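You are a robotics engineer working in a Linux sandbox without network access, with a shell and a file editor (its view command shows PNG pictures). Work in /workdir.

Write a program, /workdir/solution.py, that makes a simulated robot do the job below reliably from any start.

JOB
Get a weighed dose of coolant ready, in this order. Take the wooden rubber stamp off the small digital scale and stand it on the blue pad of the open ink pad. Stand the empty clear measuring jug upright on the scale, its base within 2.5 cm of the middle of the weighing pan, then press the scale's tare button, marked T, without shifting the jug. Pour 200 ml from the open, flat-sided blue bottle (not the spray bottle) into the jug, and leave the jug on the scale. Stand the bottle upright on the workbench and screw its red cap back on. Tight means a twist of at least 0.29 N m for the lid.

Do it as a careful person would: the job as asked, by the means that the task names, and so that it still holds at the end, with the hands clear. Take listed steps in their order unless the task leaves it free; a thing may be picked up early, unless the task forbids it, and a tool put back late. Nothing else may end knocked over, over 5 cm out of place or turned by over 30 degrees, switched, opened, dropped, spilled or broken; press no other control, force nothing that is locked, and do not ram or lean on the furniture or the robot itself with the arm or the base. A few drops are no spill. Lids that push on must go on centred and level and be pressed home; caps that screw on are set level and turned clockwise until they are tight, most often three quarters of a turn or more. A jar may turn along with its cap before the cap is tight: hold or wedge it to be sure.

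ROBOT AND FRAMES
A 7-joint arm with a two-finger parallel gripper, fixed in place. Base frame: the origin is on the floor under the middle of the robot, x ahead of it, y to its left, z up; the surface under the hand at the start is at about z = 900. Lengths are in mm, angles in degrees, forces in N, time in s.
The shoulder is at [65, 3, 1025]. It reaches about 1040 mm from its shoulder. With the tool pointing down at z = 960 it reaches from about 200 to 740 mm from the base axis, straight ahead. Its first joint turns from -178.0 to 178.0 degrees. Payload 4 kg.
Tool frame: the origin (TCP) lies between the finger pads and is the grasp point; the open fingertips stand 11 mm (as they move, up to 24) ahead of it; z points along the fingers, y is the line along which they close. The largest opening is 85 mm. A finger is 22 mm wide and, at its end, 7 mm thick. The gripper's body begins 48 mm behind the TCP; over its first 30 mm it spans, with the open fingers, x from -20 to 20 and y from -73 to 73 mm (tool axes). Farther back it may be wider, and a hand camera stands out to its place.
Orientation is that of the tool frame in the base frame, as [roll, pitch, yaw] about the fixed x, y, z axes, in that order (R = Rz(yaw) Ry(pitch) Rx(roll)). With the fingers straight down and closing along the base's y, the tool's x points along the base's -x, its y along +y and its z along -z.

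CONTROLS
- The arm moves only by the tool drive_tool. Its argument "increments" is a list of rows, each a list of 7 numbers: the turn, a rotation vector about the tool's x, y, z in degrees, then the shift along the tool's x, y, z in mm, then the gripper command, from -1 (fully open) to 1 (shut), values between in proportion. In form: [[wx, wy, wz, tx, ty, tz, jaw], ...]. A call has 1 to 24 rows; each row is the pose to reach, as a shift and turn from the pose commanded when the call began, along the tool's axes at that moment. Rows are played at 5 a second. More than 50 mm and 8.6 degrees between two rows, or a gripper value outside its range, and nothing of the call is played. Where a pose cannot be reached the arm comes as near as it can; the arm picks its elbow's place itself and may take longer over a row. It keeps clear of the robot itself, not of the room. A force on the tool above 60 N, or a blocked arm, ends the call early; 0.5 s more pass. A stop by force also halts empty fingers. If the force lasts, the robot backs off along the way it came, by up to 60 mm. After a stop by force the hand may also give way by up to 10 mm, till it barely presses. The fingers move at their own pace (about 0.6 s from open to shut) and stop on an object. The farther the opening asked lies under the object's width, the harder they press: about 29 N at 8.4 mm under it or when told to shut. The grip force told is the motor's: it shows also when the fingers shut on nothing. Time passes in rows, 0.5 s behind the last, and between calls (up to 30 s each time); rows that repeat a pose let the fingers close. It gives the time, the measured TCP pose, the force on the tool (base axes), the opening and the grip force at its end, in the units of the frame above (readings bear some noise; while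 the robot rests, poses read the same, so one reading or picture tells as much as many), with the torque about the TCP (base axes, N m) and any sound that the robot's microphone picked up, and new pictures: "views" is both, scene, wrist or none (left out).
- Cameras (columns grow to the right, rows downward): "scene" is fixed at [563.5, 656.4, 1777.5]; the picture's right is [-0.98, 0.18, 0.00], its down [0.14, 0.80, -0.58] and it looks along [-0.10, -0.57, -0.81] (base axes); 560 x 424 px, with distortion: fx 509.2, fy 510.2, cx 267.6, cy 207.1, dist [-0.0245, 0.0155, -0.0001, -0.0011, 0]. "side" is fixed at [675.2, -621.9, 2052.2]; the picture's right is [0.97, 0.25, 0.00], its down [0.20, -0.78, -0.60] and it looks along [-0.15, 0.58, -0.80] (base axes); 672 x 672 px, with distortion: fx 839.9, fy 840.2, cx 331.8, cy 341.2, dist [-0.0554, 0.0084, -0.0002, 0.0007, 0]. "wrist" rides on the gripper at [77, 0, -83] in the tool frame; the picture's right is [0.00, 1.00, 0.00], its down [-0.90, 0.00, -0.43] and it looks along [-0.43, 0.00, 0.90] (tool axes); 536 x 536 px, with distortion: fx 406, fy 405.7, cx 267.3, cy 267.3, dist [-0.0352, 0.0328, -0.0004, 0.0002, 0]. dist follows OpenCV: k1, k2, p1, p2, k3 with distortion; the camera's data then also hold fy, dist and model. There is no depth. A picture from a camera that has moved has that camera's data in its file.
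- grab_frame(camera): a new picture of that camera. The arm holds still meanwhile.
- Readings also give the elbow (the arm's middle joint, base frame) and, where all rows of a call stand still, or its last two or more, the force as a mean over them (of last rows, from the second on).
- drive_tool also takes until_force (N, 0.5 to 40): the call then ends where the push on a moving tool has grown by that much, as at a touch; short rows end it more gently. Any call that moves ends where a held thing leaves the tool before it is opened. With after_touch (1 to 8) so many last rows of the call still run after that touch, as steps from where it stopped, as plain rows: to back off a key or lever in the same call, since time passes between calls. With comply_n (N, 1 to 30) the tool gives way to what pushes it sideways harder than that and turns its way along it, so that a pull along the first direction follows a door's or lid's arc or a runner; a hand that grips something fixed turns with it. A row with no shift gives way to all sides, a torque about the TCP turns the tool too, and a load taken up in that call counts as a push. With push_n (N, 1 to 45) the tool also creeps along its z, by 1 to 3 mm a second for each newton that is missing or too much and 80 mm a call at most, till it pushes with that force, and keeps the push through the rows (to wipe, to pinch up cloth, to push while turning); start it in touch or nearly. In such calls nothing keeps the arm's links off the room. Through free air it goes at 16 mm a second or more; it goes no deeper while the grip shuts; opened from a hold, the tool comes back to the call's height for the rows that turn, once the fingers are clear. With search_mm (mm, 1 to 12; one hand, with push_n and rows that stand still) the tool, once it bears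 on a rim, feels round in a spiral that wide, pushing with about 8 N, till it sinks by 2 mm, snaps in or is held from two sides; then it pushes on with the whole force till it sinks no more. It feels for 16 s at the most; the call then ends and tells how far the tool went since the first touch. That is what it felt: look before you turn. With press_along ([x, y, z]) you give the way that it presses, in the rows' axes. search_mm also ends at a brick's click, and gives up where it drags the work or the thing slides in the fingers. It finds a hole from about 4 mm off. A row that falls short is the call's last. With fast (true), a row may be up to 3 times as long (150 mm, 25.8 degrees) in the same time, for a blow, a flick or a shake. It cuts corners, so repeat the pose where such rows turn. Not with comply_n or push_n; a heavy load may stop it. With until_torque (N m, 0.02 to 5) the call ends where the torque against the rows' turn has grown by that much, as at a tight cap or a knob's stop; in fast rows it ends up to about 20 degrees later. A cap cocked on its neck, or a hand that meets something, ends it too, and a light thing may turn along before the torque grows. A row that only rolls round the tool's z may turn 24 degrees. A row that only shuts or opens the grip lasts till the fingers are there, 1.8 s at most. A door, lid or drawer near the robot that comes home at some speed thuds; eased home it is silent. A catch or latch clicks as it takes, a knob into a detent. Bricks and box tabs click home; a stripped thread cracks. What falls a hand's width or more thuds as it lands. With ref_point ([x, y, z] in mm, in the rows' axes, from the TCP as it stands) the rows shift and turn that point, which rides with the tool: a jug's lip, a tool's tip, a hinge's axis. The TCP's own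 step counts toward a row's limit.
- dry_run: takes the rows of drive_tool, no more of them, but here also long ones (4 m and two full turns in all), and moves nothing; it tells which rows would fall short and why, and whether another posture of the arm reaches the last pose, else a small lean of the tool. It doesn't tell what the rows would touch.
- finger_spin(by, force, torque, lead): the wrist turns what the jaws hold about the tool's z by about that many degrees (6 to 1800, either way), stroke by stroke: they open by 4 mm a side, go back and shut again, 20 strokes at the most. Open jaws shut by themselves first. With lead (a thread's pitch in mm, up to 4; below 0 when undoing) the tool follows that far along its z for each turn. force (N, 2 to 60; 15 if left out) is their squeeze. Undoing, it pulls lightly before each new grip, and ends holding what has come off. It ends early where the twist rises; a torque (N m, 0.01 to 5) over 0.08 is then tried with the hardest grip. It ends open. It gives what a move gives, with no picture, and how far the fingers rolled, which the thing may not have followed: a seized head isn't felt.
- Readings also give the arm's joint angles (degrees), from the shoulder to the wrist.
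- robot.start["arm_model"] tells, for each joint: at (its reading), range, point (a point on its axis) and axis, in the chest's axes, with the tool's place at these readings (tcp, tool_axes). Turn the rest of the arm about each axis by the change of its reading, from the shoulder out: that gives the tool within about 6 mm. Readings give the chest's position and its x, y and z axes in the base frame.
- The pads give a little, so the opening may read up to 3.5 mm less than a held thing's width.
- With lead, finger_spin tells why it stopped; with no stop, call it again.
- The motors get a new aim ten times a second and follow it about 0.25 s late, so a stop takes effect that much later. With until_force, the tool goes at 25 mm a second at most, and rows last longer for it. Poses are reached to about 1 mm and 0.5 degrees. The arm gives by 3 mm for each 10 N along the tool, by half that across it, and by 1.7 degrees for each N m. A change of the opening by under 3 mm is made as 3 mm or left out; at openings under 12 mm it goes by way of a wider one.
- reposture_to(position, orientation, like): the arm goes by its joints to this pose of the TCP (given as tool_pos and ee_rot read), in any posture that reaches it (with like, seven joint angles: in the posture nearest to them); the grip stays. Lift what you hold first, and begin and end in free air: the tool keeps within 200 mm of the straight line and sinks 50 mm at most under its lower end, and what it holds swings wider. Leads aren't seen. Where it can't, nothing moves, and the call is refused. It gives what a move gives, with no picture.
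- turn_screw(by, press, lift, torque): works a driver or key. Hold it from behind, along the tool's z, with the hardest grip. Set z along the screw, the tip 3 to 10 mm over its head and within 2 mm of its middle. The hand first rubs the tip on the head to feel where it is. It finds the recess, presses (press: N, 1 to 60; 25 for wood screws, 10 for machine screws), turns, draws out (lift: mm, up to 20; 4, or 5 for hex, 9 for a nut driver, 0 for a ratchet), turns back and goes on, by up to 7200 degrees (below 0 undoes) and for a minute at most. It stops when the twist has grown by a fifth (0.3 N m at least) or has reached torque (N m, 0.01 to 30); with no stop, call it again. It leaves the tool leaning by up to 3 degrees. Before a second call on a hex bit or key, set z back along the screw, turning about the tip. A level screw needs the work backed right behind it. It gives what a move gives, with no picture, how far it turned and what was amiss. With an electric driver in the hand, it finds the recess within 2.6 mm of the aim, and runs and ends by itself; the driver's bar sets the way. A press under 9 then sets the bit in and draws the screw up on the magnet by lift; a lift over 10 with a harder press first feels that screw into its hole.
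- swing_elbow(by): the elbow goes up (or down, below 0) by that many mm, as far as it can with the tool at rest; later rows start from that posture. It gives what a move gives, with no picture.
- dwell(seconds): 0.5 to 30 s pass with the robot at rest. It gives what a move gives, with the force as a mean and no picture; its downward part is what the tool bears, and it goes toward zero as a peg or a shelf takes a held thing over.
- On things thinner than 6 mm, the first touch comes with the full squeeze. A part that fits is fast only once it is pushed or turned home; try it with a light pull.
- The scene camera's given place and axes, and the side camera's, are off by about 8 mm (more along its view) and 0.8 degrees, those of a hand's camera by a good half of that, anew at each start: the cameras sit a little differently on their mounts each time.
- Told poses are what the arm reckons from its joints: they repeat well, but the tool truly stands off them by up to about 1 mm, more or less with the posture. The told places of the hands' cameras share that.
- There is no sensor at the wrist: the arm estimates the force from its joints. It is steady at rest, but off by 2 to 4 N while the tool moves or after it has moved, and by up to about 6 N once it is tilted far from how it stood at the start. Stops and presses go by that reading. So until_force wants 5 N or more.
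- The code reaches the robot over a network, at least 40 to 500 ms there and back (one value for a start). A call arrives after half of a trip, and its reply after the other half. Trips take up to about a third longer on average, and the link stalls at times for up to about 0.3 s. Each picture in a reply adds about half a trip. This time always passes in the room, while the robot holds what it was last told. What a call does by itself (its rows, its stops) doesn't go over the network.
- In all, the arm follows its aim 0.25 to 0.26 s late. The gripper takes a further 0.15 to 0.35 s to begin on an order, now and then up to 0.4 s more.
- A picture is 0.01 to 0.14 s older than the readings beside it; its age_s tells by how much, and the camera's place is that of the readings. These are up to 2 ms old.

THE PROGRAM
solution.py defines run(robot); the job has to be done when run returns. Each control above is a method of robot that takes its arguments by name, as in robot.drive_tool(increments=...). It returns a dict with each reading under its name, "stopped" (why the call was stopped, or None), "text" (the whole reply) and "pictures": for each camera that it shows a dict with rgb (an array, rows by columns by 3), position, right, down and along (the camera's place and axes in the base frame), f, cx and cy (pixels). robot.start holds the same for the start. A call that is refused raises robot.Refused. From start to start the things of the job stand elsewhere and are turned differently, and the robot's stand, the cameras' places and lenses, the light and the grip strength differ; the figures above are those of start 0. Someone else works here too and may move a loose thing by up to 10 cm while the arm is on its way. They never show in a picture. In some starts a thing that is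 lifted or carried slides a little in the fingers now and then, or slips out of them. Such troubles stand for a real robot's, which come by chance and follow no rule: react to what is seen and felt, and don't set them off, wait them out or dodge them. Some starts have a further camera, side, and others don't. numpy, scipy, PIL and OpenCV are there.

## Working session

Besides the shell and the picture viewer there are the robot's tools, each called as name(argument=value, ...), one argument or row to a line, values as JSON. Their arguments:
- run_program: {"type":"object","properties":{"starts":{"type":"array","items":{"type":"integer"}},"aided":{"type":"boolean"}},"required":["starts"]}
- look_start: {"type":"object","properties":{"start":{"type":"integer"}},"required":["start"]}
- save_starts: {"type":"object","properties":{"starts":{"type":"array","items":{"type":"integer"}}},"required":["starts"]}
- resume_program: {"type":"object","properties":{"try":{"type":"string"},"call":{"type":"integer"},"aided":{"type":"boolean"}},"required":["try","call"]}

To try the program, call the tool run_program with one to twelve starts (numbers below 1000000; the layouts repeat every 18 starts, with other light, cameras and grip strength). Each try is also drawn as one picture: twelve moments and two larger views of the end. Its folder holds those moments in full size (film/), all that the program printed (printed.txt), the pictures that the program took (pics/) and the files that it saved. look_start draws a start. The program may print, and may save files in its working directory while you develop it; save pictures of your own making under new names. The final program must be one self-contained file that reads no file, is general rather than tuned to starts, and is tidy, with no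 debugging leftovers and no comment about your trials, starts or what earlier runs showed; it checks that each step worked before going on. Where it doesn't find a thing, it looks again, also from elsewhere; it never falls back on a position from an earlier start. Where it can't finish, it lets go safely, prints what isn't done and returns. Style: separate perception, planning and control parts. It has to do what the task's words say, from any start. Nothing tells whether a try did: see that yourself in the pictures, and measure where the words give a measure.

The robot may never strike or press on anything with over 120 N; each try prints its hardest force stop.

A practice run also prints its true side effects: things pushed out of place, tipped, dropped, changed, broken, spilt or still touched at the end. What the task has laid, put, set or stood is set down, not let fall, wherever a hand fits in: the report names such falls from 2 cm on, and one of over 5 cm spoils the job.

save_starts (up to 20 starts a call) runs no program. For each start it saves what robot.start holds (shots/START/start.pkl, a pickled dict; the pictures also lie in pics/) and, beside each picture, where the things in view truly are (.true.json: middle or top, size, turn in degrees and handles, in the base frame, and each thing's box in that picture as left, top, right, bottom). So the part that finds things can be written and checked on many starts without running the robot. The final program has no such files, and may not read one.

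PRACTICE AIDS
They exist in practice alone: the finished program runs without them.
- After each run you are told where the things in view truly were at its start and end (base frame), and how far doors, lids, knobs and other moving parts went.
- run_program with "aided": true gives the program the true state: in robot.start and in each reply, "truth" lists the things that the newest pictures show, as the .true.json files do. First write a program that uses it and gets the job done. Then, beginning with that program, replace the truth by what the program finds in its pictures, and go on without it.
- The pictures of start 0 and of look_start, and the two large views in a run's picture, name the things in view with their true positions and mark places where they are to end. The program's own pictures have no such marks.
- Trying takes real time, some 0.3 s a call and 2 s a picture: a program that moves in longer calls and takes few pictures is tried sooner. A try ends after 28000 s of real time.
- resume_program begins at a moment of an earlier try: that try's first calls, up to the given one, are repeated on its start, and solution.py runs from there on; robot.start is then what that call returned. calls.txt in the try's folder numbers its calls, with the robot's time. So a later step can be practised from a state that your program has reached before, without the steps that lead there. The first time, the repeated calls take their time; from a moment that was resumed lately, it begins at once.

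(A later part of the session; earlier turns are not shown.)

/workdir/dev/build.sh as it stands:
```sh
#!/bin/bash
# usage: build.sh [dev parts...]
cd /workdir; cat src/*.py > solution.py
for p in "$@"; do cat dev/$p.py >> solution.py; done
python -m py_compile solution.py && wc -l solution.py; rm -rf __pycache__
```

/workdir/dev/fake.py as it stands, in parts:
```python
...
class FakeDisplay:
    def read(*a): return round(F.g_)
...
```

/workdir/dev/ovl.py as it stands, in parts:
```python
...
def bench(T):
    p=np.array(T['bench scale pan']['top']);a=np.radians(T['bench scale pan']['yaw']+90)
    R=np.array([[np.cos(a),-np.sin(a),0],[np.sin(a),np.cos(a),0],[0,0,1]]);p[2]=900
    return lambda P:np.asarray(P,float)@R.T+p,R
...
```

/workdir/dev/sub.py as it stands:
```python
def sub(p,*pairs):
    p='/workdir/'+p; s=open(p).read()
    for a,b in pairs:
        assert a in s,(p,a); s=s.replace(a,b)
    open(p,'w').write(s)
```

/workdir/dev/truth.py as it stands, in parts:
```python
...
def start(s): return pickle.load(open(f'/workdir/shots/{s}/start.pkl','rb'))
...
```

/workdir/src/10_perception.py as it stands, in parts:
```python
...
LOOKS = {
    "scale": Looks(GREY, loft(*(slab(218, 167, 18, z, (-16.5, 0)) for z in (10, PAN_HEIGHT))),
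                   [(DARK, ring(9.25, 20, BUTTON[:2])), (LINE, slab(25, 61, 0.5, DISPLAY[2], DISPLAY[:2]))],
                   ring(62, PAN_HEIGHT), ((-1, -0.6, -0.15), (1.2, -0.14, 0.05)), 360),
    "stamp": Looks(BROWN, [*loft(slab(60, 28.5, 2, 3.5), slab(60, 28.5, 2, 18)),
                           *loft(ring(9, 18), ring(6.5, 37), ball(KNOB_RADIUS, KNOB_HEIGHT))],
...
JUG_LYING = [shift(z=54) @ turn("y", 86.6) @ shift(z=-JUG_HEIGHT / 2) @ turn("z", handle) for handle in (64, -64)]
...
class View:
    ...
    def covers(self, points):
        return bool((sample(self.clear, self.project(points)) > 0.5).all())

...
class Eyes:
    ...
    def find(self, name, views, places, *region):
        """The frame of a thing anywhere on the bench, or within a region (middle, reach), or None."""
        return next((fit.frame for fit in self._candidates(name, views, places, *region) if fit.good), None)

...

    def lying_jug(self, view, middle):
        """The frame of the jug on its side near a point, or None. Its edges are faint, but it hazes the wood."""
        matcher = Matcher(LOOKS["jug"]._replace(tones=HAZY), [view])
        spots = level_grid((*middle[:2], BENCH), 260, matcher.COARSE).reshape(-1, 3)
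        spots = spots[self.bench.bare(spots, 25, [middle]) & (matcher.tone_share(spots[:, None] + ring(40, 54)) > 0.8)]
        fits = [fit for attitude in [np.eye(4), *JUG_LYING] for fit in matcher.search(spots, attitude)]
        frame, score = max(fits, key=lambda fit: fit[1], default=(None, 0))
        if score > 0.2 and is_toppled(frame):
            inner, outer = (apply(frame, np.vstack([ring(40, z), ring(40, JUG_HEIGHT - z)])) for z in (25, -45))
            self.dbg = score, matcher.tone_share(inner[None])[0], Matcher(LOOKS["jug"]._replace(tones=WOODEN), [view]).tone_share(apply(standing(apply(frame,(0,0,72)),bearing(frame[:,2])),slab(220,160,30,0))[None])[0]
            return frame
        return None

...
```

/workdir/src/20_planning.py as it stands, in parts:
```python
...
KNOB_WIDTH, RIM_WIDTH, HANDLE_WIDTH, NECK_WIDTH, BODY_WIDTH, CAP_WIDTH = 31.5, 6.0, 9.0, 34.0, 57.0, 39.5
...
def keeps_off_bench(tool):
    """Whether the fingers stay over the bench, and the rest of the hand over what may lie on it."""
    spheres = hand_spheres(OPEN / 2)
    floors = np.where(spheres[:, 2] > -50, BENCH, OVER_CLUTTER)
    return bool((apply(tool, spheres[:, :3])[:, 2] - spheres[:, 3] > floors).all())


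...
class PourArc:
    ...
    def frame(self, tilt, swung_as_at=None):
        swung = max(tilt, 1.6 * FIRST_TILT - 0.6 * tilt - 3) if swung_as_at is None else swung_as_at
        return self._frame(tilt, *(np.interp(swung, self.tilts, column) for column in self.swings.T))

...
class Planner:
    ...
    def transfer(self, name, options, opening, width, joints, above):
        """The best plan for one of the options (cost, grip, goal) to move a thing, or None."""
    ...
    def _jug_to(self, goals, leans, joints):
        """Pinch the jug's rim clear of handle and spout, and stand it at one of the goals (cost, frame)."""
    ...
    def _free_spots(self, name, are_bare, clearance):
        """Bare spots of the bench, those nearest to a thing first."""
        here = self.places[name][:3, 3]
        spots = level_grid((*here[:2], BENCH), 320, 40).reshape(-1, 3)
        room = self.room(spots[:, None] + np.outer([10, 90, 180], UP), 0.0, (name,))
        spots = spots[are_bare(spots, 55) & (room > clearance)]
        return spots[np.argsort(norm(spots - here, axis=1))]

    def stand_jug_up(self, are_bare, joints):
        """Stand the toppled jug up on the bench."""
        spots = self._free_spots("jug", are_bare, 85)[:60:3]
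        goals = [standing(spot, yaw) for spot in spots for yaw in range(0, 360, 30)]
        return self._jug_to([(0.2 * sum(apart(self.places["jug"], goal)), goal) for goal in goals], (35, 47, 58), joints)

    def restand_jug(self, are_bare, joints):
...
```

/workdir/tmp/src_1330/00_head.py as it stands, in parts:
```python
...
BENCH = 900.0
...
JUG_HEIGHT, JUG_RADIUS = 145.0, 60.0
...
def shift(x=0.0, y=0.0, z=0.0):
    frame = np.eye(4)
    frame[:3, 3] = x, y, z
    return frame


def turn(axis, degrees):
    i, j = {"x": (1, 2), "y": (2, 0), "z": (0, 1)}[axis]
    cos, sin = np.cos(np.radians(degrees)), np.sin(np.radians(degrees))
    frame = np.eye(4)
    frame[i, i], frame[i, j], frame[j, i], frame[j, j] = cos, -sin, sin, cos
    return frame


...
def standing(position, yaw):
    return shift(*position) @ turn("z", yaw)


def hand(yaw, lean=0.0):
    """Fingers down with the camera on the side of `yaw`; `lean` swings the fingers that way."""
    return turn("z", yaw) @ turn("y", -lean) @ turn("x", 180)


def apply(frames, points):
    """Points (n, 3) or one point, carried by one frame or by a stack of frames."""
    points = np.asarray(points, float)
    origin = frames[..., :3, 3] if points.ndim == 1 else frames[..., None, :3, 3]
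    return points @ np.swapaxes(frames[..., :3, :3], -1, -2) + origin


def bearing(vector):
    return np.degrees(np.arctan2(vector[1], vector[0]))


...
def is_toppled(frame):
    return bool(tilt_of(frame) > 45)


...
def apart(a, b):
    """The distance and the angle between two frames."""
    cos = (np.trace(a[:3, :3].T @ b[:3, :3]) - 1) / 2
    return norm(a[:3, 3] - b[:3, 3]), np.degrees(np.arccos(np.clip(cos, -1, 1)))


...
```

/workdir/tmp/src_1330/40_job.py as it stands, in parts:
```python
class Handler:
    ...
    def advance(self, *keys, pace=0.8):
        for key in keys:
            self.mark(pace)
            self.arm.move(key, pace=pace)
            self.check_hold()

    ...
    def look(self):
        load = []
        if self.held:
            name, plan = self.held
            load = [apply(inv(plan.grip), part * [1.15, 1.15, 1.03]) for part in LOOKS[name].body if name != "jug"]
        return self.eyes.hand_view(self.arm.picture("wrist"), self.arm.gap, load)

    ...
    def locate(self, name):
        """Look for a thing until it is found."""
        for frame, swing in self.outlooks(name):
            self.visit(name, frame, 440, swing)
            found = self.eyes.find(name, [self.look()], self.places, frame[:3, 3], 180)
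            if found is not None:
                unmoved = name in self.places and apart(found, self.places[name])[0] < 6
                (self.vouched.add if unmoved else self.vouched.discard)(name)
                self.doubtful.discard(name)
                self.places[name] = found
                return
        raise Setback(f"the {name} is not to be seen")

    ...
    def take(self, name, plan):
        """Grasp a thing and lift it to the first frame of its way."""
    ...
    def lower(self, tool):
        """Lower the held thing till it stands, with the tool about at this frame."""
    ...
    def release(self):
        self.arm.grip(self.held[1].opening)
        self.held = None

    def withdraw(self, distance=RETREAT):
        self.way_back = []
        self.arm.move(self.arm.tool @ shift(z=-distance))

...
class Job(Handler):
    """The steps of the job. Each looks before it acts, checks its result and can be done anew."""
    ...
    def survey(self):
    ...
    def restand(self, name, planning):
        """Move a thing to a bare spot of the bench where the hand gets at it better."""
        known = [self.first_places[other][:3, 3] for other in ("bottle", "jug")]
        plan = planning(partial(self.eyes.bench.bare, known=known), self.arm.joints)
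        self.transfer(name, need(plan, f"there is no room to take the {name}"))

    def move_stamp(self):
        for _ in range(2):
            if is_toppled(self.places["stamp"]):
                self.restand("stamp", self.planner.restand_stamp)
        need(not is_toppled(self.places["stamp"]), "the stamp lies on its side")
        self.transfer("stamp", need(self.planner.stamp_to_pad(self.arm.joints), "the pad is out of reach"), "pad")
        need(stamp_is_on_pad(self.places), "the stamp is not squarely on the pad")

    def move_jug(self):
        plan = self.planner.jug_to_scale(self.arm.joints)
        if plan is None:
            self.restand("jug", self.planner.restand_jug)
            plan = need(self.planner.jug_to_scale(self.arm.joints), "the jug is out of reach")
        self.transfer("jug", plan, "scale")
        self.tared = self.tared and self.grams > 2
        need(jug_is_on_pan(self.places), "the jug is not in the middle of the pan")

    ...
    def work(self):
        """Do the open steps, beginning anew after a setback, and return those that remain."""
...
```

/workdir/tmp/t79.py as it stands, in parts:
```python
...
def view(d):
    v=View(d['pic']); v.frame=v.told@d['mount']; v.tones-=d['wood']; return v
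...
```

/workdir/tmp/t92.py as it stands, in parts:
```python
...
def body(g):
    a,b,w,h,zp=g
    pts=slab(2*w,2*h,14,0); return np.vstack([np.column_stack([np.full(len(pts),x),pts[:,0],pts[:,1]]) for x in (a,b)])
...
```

```bash
cd /workdir && cat tmp/t100.py; echo ------; cat tmp/t70.py; echo ------; cat dev/rec.py; echo -----; cat dev/quick.py; echo -----; cat dev/logs.py; echo ----; cat dev/fakeall.sh; ls runs | tail -20
```

```text
import sys,time; sys.path.insert(0,'/workdir/tmp')
from t74 import *
np.set_printoptions(precision=2)
if sys.argv[1]=='true':
  P=disk('032_start2025'); K=sorted(P); E=Eyes(); E.calibrate([P[k] for k in K[1:10]])
  for k in K:
    if k<60: continue
    v=E.hand_view(P[k],85.)
    if not v.covers(np.array([[468,608,952.]])): continue
    t=time.time(); f=E.lying_jug(v,np.array([384,650,900.]))
    print(k,round(time.time()-t),f is not None and (apply(f,(14,0,72)).round(),round(bearing(f[:,2])),np.array(E.dbg)),flush=True)
else:
  for run in sys.argv[1:]:
    L=load(run); E=eyes_for(L); n=0; out=[]
    for i,e in enumerate(L):
        if 'wrist' not in e['pics'] or e['where'].startswith(('pour','tight','put_cap')): continue
        j=L[30]['places']['jug'][:3,3]
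        v=E.hand_view(pic(e),e['rep']['finger_gap'])
        if not v.covers(j[None]): continue
        n+=1; f=E.lying_jug(v,j)
        if f is not None: out.append((i,e['where'][:9],np.array(E.dbg)))
    print(run,n,*out,flush=True)
------
import sys; sys.path.insert(0,'/workdir/dev')
from logs import *
ns=lib(); globals().update({k:v for k,v in ns.items() if k not in('start','truth')})
def eyes_for(L):
    E=Eyes(); E.calibrate([pic(e) for e in L if e['where'].startswith('survey') and 'wrist' in e['pics']][:9]); return E
def draw(im,view,name,frame,col):
    for cue,pts,_ in view.edges(LOOKS[name],frame):
        for p in view.project(pts): cv2.circle(im,tuple(np.int32(p*2)),1,col,-1)
if __name__=='__main__':
  ims=[]
  for s,items in ((50,[(42,'stamp'),(67,'stamp')]),(53,[(35,'pad'),(247,'stamp')]),(61,[(85,'stamp')])):
    L=load(f'028_start{s}'); E=eyes_for(L)
    for i,n in items:
        e=L[i]; P=e['places']; v=E.hand_view(pic(e),e['rep']['finger_gap'])
        im=cv2.resize(pic(e)['rgb'],None,None,2,2)
        M=Matcher(LOOKS[n],[v]); f,sc=M.refine(P[n]); print(s,i,n,'fit',round(sc,2),apart(f,P[n]),'tones',M.tone_share(apply(f,LOOKS[n].probes)[None],unseen=1))
        draw(im,v,n,P[n],(0,255,0))
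        C=E._candidates(n,[v],P,P[n][:3,3],115)
        for c in C[:3]: print('    ',round(c.score,2),c.good,np.round(apart(c.frame,P[n])),round(tilt_of(c.frame)))
        if C: draw(im,v,n,C[0].frame,(255,0,255))
        ims.append(im)
  montage('m',ims,3,500)
------


# ---------------------------------------------------------------- dev recorder
import pickle as _pk, sys as _sys, time as _time, traceback as _tb
np.set_printoptions(precision=1, suppress=True, linewidth=200)
class Rec:
    def __init__(s, robot):
        s.r = robot; s.start = robot.start; s.Refused = robot.Refused; s.log = []; s.T = {}; s.last = robot.start; s.f = open('trace.txt', 'w')
        s.note('start', {}, robot.start)
    def note(s, name, kw, rep):
        t = rep.get('truth')
        if t:
            for x in (t['things'] if isinstance(t, dict) else t): s.T[x['name']] = x
        if 'tool_pos' in rep: s.last = rep
        fr = _sys._getframe(); st = []
        while fr: st.append(fr.f_code.co_name); fr = fr.f_back
        st = [x for x in st[2:][::-1] if x[0] not in '<_' and x not in ('run', 'main', 'attempt', 'picture', 'work')]
        e = dict(name=name, where='/'.join(st), kw=kw, T=dict(s.T), rep={k: v for k, v in s.last.items() if k not in ('pictures', 'truth')}, taken=rep.get('taken'))
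        e['pics'] = {c: {**p, 'rgb': cv2.imencode('.png', p['rgb'], [cv2.IMWRITE_PNG_COMPRESSION, 0])[1]} for c, p in (rep.get('pictures') or {}).items()}
        J = globals().get('JOB')
        if J is not None and hasattr(J, 'places'): e['places'] = dict(J.places)
        s.log.append(e)
        r = s.last
        if name == 'grab_frame': line = '      picture ' + kw['camera']
        else:
            extra = [l[:150] for l in rep.get('text', '').split('\n') if l.split(':')[0] not in ('clock', 'tool_pos', 'ee_rot', 'wrist_force', 'moment', 'finger_gap', 'finger_force', 'joint angles', 'elbow', 'chest position', 'chest axes', 'mean force') and not l.startswith('joints allow')]
            line = f"{r['clock']:.1f} {name[:6]} p{r['tool_pos']} F{r['wrist_force']} Mz{r['moment'][2]} gap {r['finger_gap']}/{r['finger_force']} q{[round(x) for x in r['joint angles']]} {extra or ''}"
        if 'like' in kw: line += ' miss %.0f' % np.abs(np.subtract(kw['like'], r['joint angles'])).max()
        print(len(s.log) - 1, e['where'], line, file=s.f, flush=True)
    def __getattr__(s, name):
        f = getattr(s.r, name)
        def call(**kw):
            try: rep = f(**kw)
            except s.Refused as x:
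                print('REFUSED', name, x, np.round(kw.get('like',0)), file=s.f, flush=True); raise
            s.note(name, kw, rep); return rep
        return call
_init = Job.__init__
def _new_init(self, robot):
    global JOB
    JOB = self; _init(self, robot)
Job.__init__ = _new_init
_run = run
def run(robot):
    global REC
    REC = Rec(robot); t = _time.time()
    try: globals().get('dev_run', _run)(REC)
    except Exception: _tb.print_exc(file=_sys.stdout)
    finally:
        _pk.dump(REC.log, open('log.pkl', 'wb')); print('calls', len(REC.log), 'pictures', sum(len(e['pics']) for e in REC.log), 'clock', REC.last['clock'], 'real', round(_time.time() - t), 'cpu', round(_time.process_time()))
-----


# ---------------------------------------------------------------- dev: no liquid
_D=[]
def _dry(self):
    for _ in range(3): self._tip(3)
    return -1
Doser.pour=_dry
-----
import pickle,cv2,sys,glob,numpy as np
sys.path.insert(0,'/workdir/dev')
from world import *
np.set_printoptions(precision=1,suppress=True,linewidth=200)
def load(run):
    L=pickle.load(open(f'/workdir/runs/{run}/log.pkl','rb')); return L
def pic(e,c='wrist'):
    p=dict(e['pics'][c]); p['rgb']=cv2.imdecode(p['rgb'],1); return p
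def save(name,rgb): cv2.imwrite(f'/workdir/tmp/{name}.png',np.ascontiguousarray(rgb[...,::-1]))
def montage(name,ims,cols,w,labels=None):
    t=[]
    for i,im in enumerate(ims):
        im=cv2.resize(im,(w,int(w*ims[0].shape[0]/ims[0].shape[1])),interpolation=cv2.INTER_AREA if w<im.shape[1] else cv2.INTER_CUBIC)
        if im.ndim==2: im=np.dstack([im]*3)
        im=np.ascontiguousarray(im)
        if labels: cv2.putText(im,str(labels[i]),(2,12),0,.42,(255,255,0),1)
        t.append(im)
    t+=[t[0]*0]*(-len(t)%cols)
    save(name,np.vstack([np.hstack(t[i:i+cols]) for i in range(0,len(t),cols)]))
def project(p,pts):
    R=np.array([p['right'],p['down'],p['along']]); K=np.array([[p['f'],0,p['cx']],[0,p['fy'],p['cy']],[0,0,1]])
    q=(np.atleast_2d(pts)-p['position'])@R.T
    return cv2.projectPoints(q,np.zeros(3),np.zeros(3),K,np.array(p['dist']))[0][:,0]
----
#!/bin/bash
cd /workdir; (python dev/fake.py 0 1 2 3 4 5 6 7 8 > tmp/f1.txt 2>&1 & python dev/fake.py 9 10 11 12 13 14 15 16 17 > tmp/f2.txt 2>&1; wait); cat tmp/f1.txt tmp/f2.txt | grep -v "shows 20[0-9]" | cut -c1-200
030_start65
030_start66
031_start67
031_start68
032_start2017
032_start2018
032_start2019
032_start2020
032_start2021
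032_start2022
032_start2023
032_start2024
032_start2025
032_start2026
032_start2027
032_start2028
033_start2025
033_start2026
034_start2025
035_start2025
```

```bash
cd /workdir && cat dev/watch.py; echo ------; cat dev/fake.py; cat runs/032_start2025/printed.txt | head -40
```

```text
# ---------------------------------------------------------------- dev: compare with the truth, log extras
_N=dict(stamp='rubber stamp',jug='measuring jug',bottle='coolant bottle',cap='lid',pad='ink',scale='bench scale pan')
def _true(name):
    t=REC.T.get(_N[name])
    if t is None: return np.full(3,np.nan)
    if 'top' in t: return np.array([*t['top'][:2],900.])
    p=np.array([*t['centre'][:2],t['foot_top_z'][0]])
    return p-14*turn('z',t.get('yaw',0))[:3,0] if name=='jug' else p
def _say(*a): print('   ',round(REC.last['clock']),*a); print('##',*a,file=REC.f)
def _wrap(cls,name):
    def deco(f):
        old=getattr(cls,name)
        def _w(self,*a,**k): return f(self,lambda:old(self,*a,**k),*a)
        setattr(cls,name,_w)
    return deco
@_wrap(Job,'survey')
def _(self,go):
    go(); _say('survey',{n:round(float(norm(f[:3,3]-_true(n))),1) if n in _N else apply(inv(self.places['scale']),f[:3,3])[:2].round().tolist() for n,f in self.places.items()},'mount',self.eyes.mount[:3,3])
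@_wrap(Handler,'confirm')
def _(self,go,*names):
    try: go()
    finally: print('## confirm',{n:round(float(norm(self.places[n][:3,3]-_true(n))),1) for n in {*names,*self.doubtful}},self.doubtful or '',file=REC.f)
@_wrap(Handler,'locate')
def _(self,go,name):
    old=self.places.get(name,np.eye(4))
    try: go()
    finally: new=self.places.get(name,np.eye(4)); _say('locate',name,'moved',round(apart(old,new)[0]),'error',new[:3,3]-_true(name),'tilt',REC.T.get(_N[name],{}).get('tilt'))
@_wrap(Doser,'_tip')
def _(self,go,tilt):
    n=len(REC.log)
    try: go()
    finally: _D.append(f"{self.arm.clock%100:.1f}:{self.tilt:.1f}({REC.T.get('coolant bottle',{}).get('tilt','')})={self.grams}"+'*'*(len(REC.log)-n-1))
@_wrap(Doser,'pour')
def _(self,go):
    global _D; _D=[]
    try: return go()
    finally: print('##',*_D,file=REC.f); _say('squeeze',self.arm.squeeze,'onset',next((d[5:] for d in _D if d.rstrip('*')[-2:]!='=0'),None),'last',*[d.split('=')[1] for d in _D[-7:]],'fallbacks',sum('*' in d for d in _D),'of',len(_D))

def _rel(job):
    job.arm.picture('wrist'); return (REC.T['lid']['yaw']-REC.T['coolant bottle']['yaw']) if 'lid' in REC.T else 0
_TW=[]
@_wrap(Job,'twist')
def _(self,go,*a):
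    r=_rel(self) if not _TW else _TW[0]
    if not _TW: _TW.append(r)
    q=self.arm.joints[6]; ok=go(); _TW.append(f"{(r-_rel(self))%360:.0f}{'+' if ok else '-'}({q-self.arm.joints[6]:.0f})"); return ok
@_wrap(Job,'tighten_cap')
def _(self,go):
    try: go()
    finally: _say('dabs',sum('seat_cap/feel' in e['where'] for e in REC.log),'turns',*_TW[1:])
------
"""kinematic stand-in for the robot, to catch errors before a real try"""
import sys; sys.path.insert(0,'/workdir/dev')
from world import *; from truth import *
import os,time
ns=lib(); globals().update({k:v for k,v in ns.items() if k not in('start','truth')})
class Fake:
    class Refused(Exception): pass
    def __init__(s,n,P=None):
        st=start(n); s.K=Kinematics(st['chest position']); s.q=np.array(st['joint angles']); s.P=P or full(truth(n),ns); s.gap=85; s.held=None; s.t=0; s.start=s.rep(); s.start['pictures']={'wrist':0,'scene':0}; s.worst=(999,); s.g_=0; s.maxtilt=0; s.top={}; s.flips=0
    def tool(s): return s.K.forward(s.q)[0]
    def rep(s,stopped=None):
        T=s.tool()
        if s.held: s.P[s.held]=T@s.g
        return {'tool_pos':T[:3,3],'ee_rot':Rotation.from_matrix(T[:3,:3]).as_euler('xyz',degrees=True),'joint angles':s.q,'finger_gap':s.gap,'finger_force':29,'wrist_force':[0,0,0],'moment':[0,0,0.4],'clock':s.t,'stopped':stopped,'text':stopped or '','chest position':[0,0,1024.8]}
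    def check(s,trace,what):
        pl=Planner(s.K,s.P); T=s.K.forward(trace)[0]
        if what=='repose':
            s.flips+=trace[0,5]*trace[-1,5]<0
            if s.held: s.top[s.held]=max(s.top.get(s.held,0),round((T@s.g)[:,2,3].max()-900))
            sp=laden_spheres(s.held,inv(s.g),s.gap) if s.held else hand_spheres(s.gap)
            a,b=pl.sweep(T,sp,(s.held,)),pl.arm_room(trace,(s.held,)); s.worst=min(s.worst,(round(a.min()),'hand',int(a.argmin()),round(s.t)),(round(b.min()),'arm',int(b.argmin()),round(s.t)))
    def flow(s,f,dt): s.g_+=dt*12.3*max(tilt_of(f)-s.onset-s.g_/23,0)**.75
    onset=69.5; lag=.6
    def grab_frame(s,camera): s.flow(s.P['bottle'],s.lag); s.t+=s.lag*(s.held=='bottle'); return {'pictures':{camera:0}}
    def dwell(s,seconds): s.t+=seconds; return s.rep()
    def reposture_to(s,position,orientation,like):
        if os.environ.get('V'): print('   ',round(s.t),np.round(like),np.round(position))
        s.check(np.linspace(s.q,like,30),'repose'); s.t+=np.abs(s.q-like).max()/20+1; s.q=np.array(like); return s.rep()
    def drive_tool(s,increments,**kw):
        R=np.array(increments); assert 1<=len(R)<=24
        T=s.tool(); path=np.array([T@nudge([*r[3:6],*r[:3]]) for r in R]); stop=None
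        for a,b,r in zip([T,*path],path,R):
            d,an=apart(a,b); assert d<=50 and an<=(8.6 if np.abs(r[[0,1,3,4,5]]).max()>0 else 24),(d,an)
        if 'until_force' in kw and R[0,6]>.4 and kw['until_force']!=9: path=path[:-5]; stop='touch'
        if 'until_torque' in kw: stop='torque'; path=path[:20 if len(path)>20 else 6]
        tr,k=s.K.track(s.q[None],np.concatenate([path,path[-1:]])); s.q=np.clip(tr[0,-1],s.K.LOW,s.K.HIGH); dt=.2*len(R)+.7; s.t+=dt
        if s.K.slack(tr).min()<0: print('   slack',s.K.slack(tr).min().round(1),tr[0,s.K.slack(tr).argmin()].round(),round(s.t))
        want=(1-R[-1,6])*42.5
        if s.held=='bottle':
            s.rep(); s.maxtilt=max(s.maxtilt,tilt_of(s.P['bottle']))
            for f in [T,*path]+[path[-1]]*3: s.flow(f@s.g,.2)
        if want==0 and s.gap>0 and not s.held:
            s.gap=0; T=s.tool()
            for n in('stamp','jug','bottle','cap'):
                if Planner(s.K,{n:s.P[n]}).room(apply(T,[[0,0,12.]]),0)<6: s.held=n; s.g=inv(T)@s.P[n]; s.gap=57 if n=='bottle' and T[2,3]<1050 else dict(stamp=31.5,jug=7,bottle=34,cap=39.5)[n]
        elif want>0:
            if s.held and s.held!='cap':
                f=s.P[s.held]; s.P[s.held]=at_height(f,min((900,914,918),key=lambda z:abs(z-2-f[2,3])))
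            s.held=None; s.gap=want
        return s.rep(stop)
class V:
    def covers(s,f): return False
class B:
    def bare(s,p,r,known):
        x,y,_=(apply(inv(F.P['folder']),p)+[-138,490,0]).T; return (x-r>-147)&(y-r>-170)
class FakeEyes:
    bench=B(); mount=np.eye(4)
    def hand_view(s,*a): return V()
    def jug_has_moved(s,*a): return False
    def has_moved(s,*a): return False
    def find_all(s): return dict(F.P)
    def calibrate(s,v): return True
    def fit(s,name,v,guess):
        f=F.P[name]; return f@turn('z',180) if name in('stamp','bottle') and apart(f,guess)[1]>90 else f
    def find(s,name,*a): return F.P[name]
    def held_cap(s,*a): return F.P['cap']
    def holds_bottle(s,*a): return True
class FakeDisplay:
    def read(*a): return round(F.g_)
ns['Eyes']=FakeEyes; ns['Display']=FakeDisplay
def go(n,P=None):
    global F
    F=Fake(n,P); t=time.time(); notes=[]
    rs=Job.restand; po=Planner.pour
    def a(self,n,p): notes.append('restand '+n); rs(self,n,p)
    def b(self,q):
        p=po(self,q)
        if p: notes.append((int(p.arc.swings[4,1]),int(p.last_tilt)))
        return p
    Job.restand=a; Planner.pour=b
    try: ns['run'](F)
    finally: Job.restand=rs; Planner.pour=po
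    print('==',n,'time',round(F.t),'worst',F.worst,notes,F.top,F.flips,'cpu',round(time.time()-t),flush=True)
if __name__=='__main__':
    for n in [int(a) for a in sys.argv[1:]] or range(18): go(n)
Setback: the jug is not in the fingers as it should be.
While backing off: the arm fell short of its way.
Setback: the jug is not to be seen.
Setback: the jug is not to be seen.
Setback: not where it was: the jug.
Setback: not where it was: the jug.
Setback: not where it was: the jug.
Setback: there is no room to take the jug.
Setback: there is no room to take the jug.
Not done: stand the jug on the scale.
Not done: tare the scale.
Not done: pour the dose and stand the bottle on the bench.
Not done: screw the cap on.
Not done: tighten the cap.
Not done: check the result.
```

```bash
cd /workdir && cat > tmp/e101.py <<'EOF'
import sys; sys.path.insert(0,'/workdir/dev')
from sub import sub
import re
p='/workdir/src/10_perception.py'
s=open(p).read()
a=s.index('        if score > 0.2 and is_toppled(frame):'); b=s.index('    def held_cap')
s=s[:a]+'''        lies = score > 0.2 and is_toppled(frame) and view.covers(apply(frame, LOOKS["jug"].body[0]))
        return frame if lies else None

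'''+s[b:]
open(p,'w').write(s)
sub('/workdir/src/20_planning.py',('''        spots = self._free_spots("jug", are_bare, 85)[:60:3]
        goals = [standing(spot, yaw) for spot in spots for yaw in range(0, 360, 30)]
        return self._jug_to([(0.2 * sum(apart(self.places["jug"], goal)), goal) for goal in goals], (35, 47, 58), joints)
''','''        start, spots = self.places["jug"], self._free_spots("jug", are_bare, 85)[:60:3]
        goals = [standing(spot, yaw) for spot in spots for yaw in range(0, 360, 30)]
        return self._jug_to([(0.2 * sum(apart(start, goal)), goal) for goal in goals], (35, 47, 58), joints)
'''))
sub('/workdir/src/40_job.py',('''            found = self.eyes.find(name, [self.look()], self.places, frame[:3, 3], 180)
''','''            found = self.eyes.find_near(name, self.look(), self.places, frame)
'''),('''    def move_jug(self):
''','''    def move_jug(self):
        if is_toppled(self.places["jug"]):
            self.restand("jug", self.planner.stand_jug_up)
'''))
sub(p,('''    def lying_jug(self, view, middle):''','''    def find_near(self, name, view, places, frame):
        """The frame of a thing that is thought to be at or near this frame, or None."""
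        found = self.find(name, [view], places, frame[:3, 3], 180)
        may_lie = name == "jug" and name in places and (found is None or is_toppled(frame))
        lying = self._lying_jug(view, frame[:3, 3]) if may_lie else None
        return found if lying is None else lying

    def _lying_jug(self, view, middle):'''))
sub('/workdir/dev/fake.py',('''    def find(s,name,*a): return F.P[name]
''','''    def find(s,name,*a): return F.P[name]
    find_near=find
'''))
EOF
python tmp/e101.py && dev/build.sh && sed -i 's/E.lying_jug/E._lying_jug/g; s/,np.array(E.dbg)//g' tmp/t100.py && python tmp/t100.py true; cat tmp/t96.py; cat dev/x3.py
```

```text
import sys; sys.path.insert(0,'/workdir/dev')
import fake; from fake import *
rng=np.random.default_rng(1); res=[]
for n in map(int,sys.argv[1:]):
    F=fake.F=Fake(n); P=F.P; P['stamp']=P['pad']@shift(z=14); j0=P['jug']; out=[]
    rng=np.random.default_rng(n)
    for k in range(5):
        while 1:
            c=j0[:3,3]+rng.uniform(0,.4)*(P['scale']-j0)[:3,3]+np.append(rng.normal(0,70,2),0); yaw=rng.uniform(-180,180)
            P['jug']=standing(c,F.K.bearing_to(c)+yaw)@OTHER_ATTITUDES['jug'][rng.integers(2)]
            pl=Planner(F.K,P)
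            if pl.room(apply(P['jug'],skin('jug')),0,('jug',))>3: break
        t=time.time(); plan=None
        for lee in (0,1):
            pl.leeway=lee; plan=pl.stand_jug_up(lambda p,r:B().bare(p,r,0),F.q)
            if plan: break
        out.append(f"{yaw:.0f}@{norm((c-F.K.shoulder)[:2]):.0f}:{'OK%d/%.0f'%(lee,180-tilt_of(plan.grip)) if plan else '--'}({time.time()-t:.0f}s)"); res.append(plan is not None)
    print(n,*out,flush=True)
print(np.mean(res))


# ---------------------------------------------------------------- dev: go on from a logged moment
def dev_run(robot):
    import glob,re
    J=Job(robot)
    for f in sorted(glob.glob('/workdir/runs/02[12]*/trace.txt')):
        I=[int(m[1]) for m in re.finditer(r'(?m)^(\d+) \S+ ([\d.]+) \S+ p\[(.*?)\]',open(f).read()) if abs(float(m[2])-robot.start['clock'])<15 and norm(np.array(eval(m[3]))-robot.start['tool_pos'])<8]
        if I: break
    L=_pk.load(open(f.replace('trace.txt','log.pkl'),'rb'))
    print(f,I,robot.start.get('stopped'),robot.start['finger_gap'])
    J.eyes.calibrate([{**e['pics']['wrist'],'rgb':cv2.imdecode(e['pics']['wrist']['rgb'],1)} for e in L if e['where'].startswith('survey') and 'wrist' in e['pics']][:9])
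    J.places.update(L[I[0]]['places']); J.first_places=next(e['places'] for e in L if e['where'].startswith('move_stamp')); J.surveyed=True
    J.cameras=['wrist','scene']; REC.T.update(L[I[0]]['T'])
    steps=J.open_steps
    if '022' in f:
        J.doubtful.add('stamp'); J.open_steps=lambda:[s for s in steps() if 'stamp' in s[1]]
        return print(J.work())
    J.tared=True; J.arm.jaw=1.0; J.open_steps=lambda:[s for s in steps() if 'pour' in s[1]]
    J.held='bottle',Plan(None,OPEN,BODY_WIDTH,BODY_GRIP,BODY_LEAD,[]); b=J.places['bottle']
    J.way_back=[partial(J.arm.move,b@k) for k in BODY_LEAD]+[J.release,partial(J.lower,b@BODY_GRIP)]
    g=max(i for i in range(I[0]+1) if L[i]['where'].endswith('take/move/drive'))
    J.way_back+=[partial(J.arm.repose,np.array(e['rep']['joint angles'])) for e in L[g:I[0]] if e['name']!='grab_frame']
    try: J.watch_bottle()
    except Setback as s: print('seen:',s)
    J.recover(); print(J.work())Traceback (most recent call last):
  File "/workdir/tmp/e101.py", line 12, in <module>
    sub('/workdir/src/20_planning.py',('''        spots = self._free_spots("jug", are_bare, 85)[:60:3]
    ~~~^^^^^^^^^^^^^^^^^^^^^^^^^^^^^^^^^^^^^^^^^^^^^^^^^^^^^^^^^^^^^^^^^^^^^^^^^^^^^^^^^^^^^^^^^^^^^^^
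            goals = [standing(spot, yaw) for spot in spots for yaw in range(0, 360, 30)]
            ^^^^^^^^^^^^^^^^^^^^^^^^^^^^^^^^^^^^^^^^^^^^^^^^^^^^^^^^^^^^^^^^^^^^^^^^^^^^
    ...<3 lines>...
            return self._jug_to([(0.2 * sum(apart(start, goal)), goal) for goal in goals], (35, 47, 58), joints)
            ^^^^^^^^^^^^^^^^^^^^^^^^^^^^^^^^^^^^^^^^^^^^^^^^^^^^^^^^^^^^^^^^^^^^^^^^^^^^^^^^^^^^^^^^^^^^^^^^^^^^
    '''))
    ^^^^^
  File "/workdir/dev/sub.py", line 2, in sub
    p='/workdir/'+p; s=open(p).read()
                       ~~~~^^^
FileNotFoundError: [Errno 2] No such file or directory: '/workdir//workdir/src/20_planning.py'
```

```bash
cd /workdir && python - <<'EOF'
s=open('tmp/e101.py').read()
a=s.index("s=open(p).read()"); b=s.index("sub('/workdir/src/20")
s=s[:a]+s[b:]
s=s.replace("sub('/workdir/","sub('").replace("p='/workdir/src","p='src")
exec(s)
EOF
dev/build.sh && sed -i 's/E.lying_jug/E._lying_jug/g; s/,np.array(E.dbg)//g' tmp/t100.py && python tmp/t100.py true; grep -n "find_near" -A22 src/10_perception.py
```

```text
1956 solution.py
69 2 (array([468., 610., 948.]), -53)
72 3 (array([467., 609., 948.]), -53)
74 2 (array([467., 610., 948.]), -55)
78 3 (array([468., 608., 948.]), -55)
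80 2 False
109 3 (array([469., 607., 948.]), -55)
111 2 (array([467., 609., 948.]), -53)
115 2 (array([467., 612., 948.]), -52)
118 2 (array([467., 608., 948.]), -56)
121 2 False
159 2 (array([468., 607., 948.]), -55)
162 2 (array([467., 610., 948.]), -53)
166 1 False
170 2 (array([469., 606., 948.]), -55)
179 2 False
196 2 (array([469., 609., 948.]), -52)
198 2 False
433:    def find_near(self, name, view, places, frame):
434-        """The frame of a thing that is thought to be at or near this frame, or None."""
435-        found = self.find(name, [view], places, frame[:3, 3], 180)
436-        may_lie = name == "jug" and name in places and (found is None or is_toppled(frame))
437-        lying = self._lying_jug(view, frame[:3, 3]) if may_lie else None
438-        return found if lying is None else lying
439-
440-    def _lying_jug(self, view, middle):
441-        """The frame of the jug on its side near a point, or None. Its edges are faint, but it hazes the wood."""
442-        matcher = Matcher(LOOKS["jug"]._replace(tones=HAZY), [view])
443-        spots = level_grid((*middle[:2], BENCH), 260, matcher.COARSE).reshape(-1, 3)
444-        spots = spots[self.bench.bare(spots, 25, [middle]) & (matcher.tone_share(spots[:, None] + ring(40, 54)) > 0.8)]
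445-        fits = [fit for attitude in [np.eye(4), *JUG_LYING] for fit in matcher.search(spots, attitude)]
446-        frame, score = max(fits, key=lambda fit: fit[1], default=(None, 0))
447-        lies = score > 0.2 and is_toppled(frame) and view.covers(apply(frame, LOOKS["jug"].body[0]))
448-        return frame if lies else None
449-
450-    def held_cap(self, picture, gap, grip):
451-        """The frame of the cap in the fingers, which may have slid from this grip."""
452-        view = self.hand_view(picture, gap)
453-        guess = view.told @ inv(WRIST_CAMERA) @ inv(grip)
454-        frame, score = Matcher(LOOKS["cap"], [view]).refine(guess, (3, 2, 1, 0.5, 0.25), guess @ turn("x", 90))
455-        return frame if score > 0.3 else guess
```

```bash
cd /workdir && cat > dev/x4.py <<'EOF'


# ---------------------------------------------------------------- dev: lay the jug down, then let the job mend it
def dev_run(robot):
    J=Job(robot); J.survey(); J.move_stamp(); pl=J.planner; start=J.places['jug']
    rng=np.random.default_rng(int(abs(start[0,3])*100))
    bare=partial(J.eyes.bench.bare,known=[J.first_places[o][:3,3] for o in ('bottle','jug')])
    spots=pl._free_spots('jug',bare,100)[:30:3]
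    goals=[standing(s,yaw)@a for s in spots for yaw in range(0,360,30) for a in JUG_LYING]
    options=[]
    for place,facing,lean,side in itertools.product((45,75,105,135),(90,-90),(35,47,58),(1,-1)):
        grip=turn('z',side*place)@shift(JUG_RADIUS-2,0,JUG_HEIGHT-15)@turn('y',4)@hand(facing,lean)@shift(z=-6)
        options+=[(30*rng.random()+0.1*sum(apart(start,g)),grip,g) for g in goals if keeps_off_bench(g@grip)]
    plan=pl.transfer('jug',options,42.0,RIM_WIDTH,J.arm.joints,above=45.0)
    if plan is None: return print('no plan to lay it down')
    J.take('jug',plan); J.advance(*(plan.way[1:-1]@plan.grip)); J.lower(plan.way[-1]@plan.grip); J.release(); J.withdraw()
    print('laid at',plan.way[-1][:3,3],bearing(plan.way[-1][:,2]),round(robot.last['clock']))
    J.places['jug']=standing((*apply(plan.way[-1],(0,0,0))[:2],BENCH),0); J.doubtful.add('jug')
    steps=J.open_steps; J.open_steps=lambda:[s for s in steps() if 'jug' in s[1]]
    print(J.work())
EOF
dev/build.sh rec watch x4
```

```text
2078 solution.py
```

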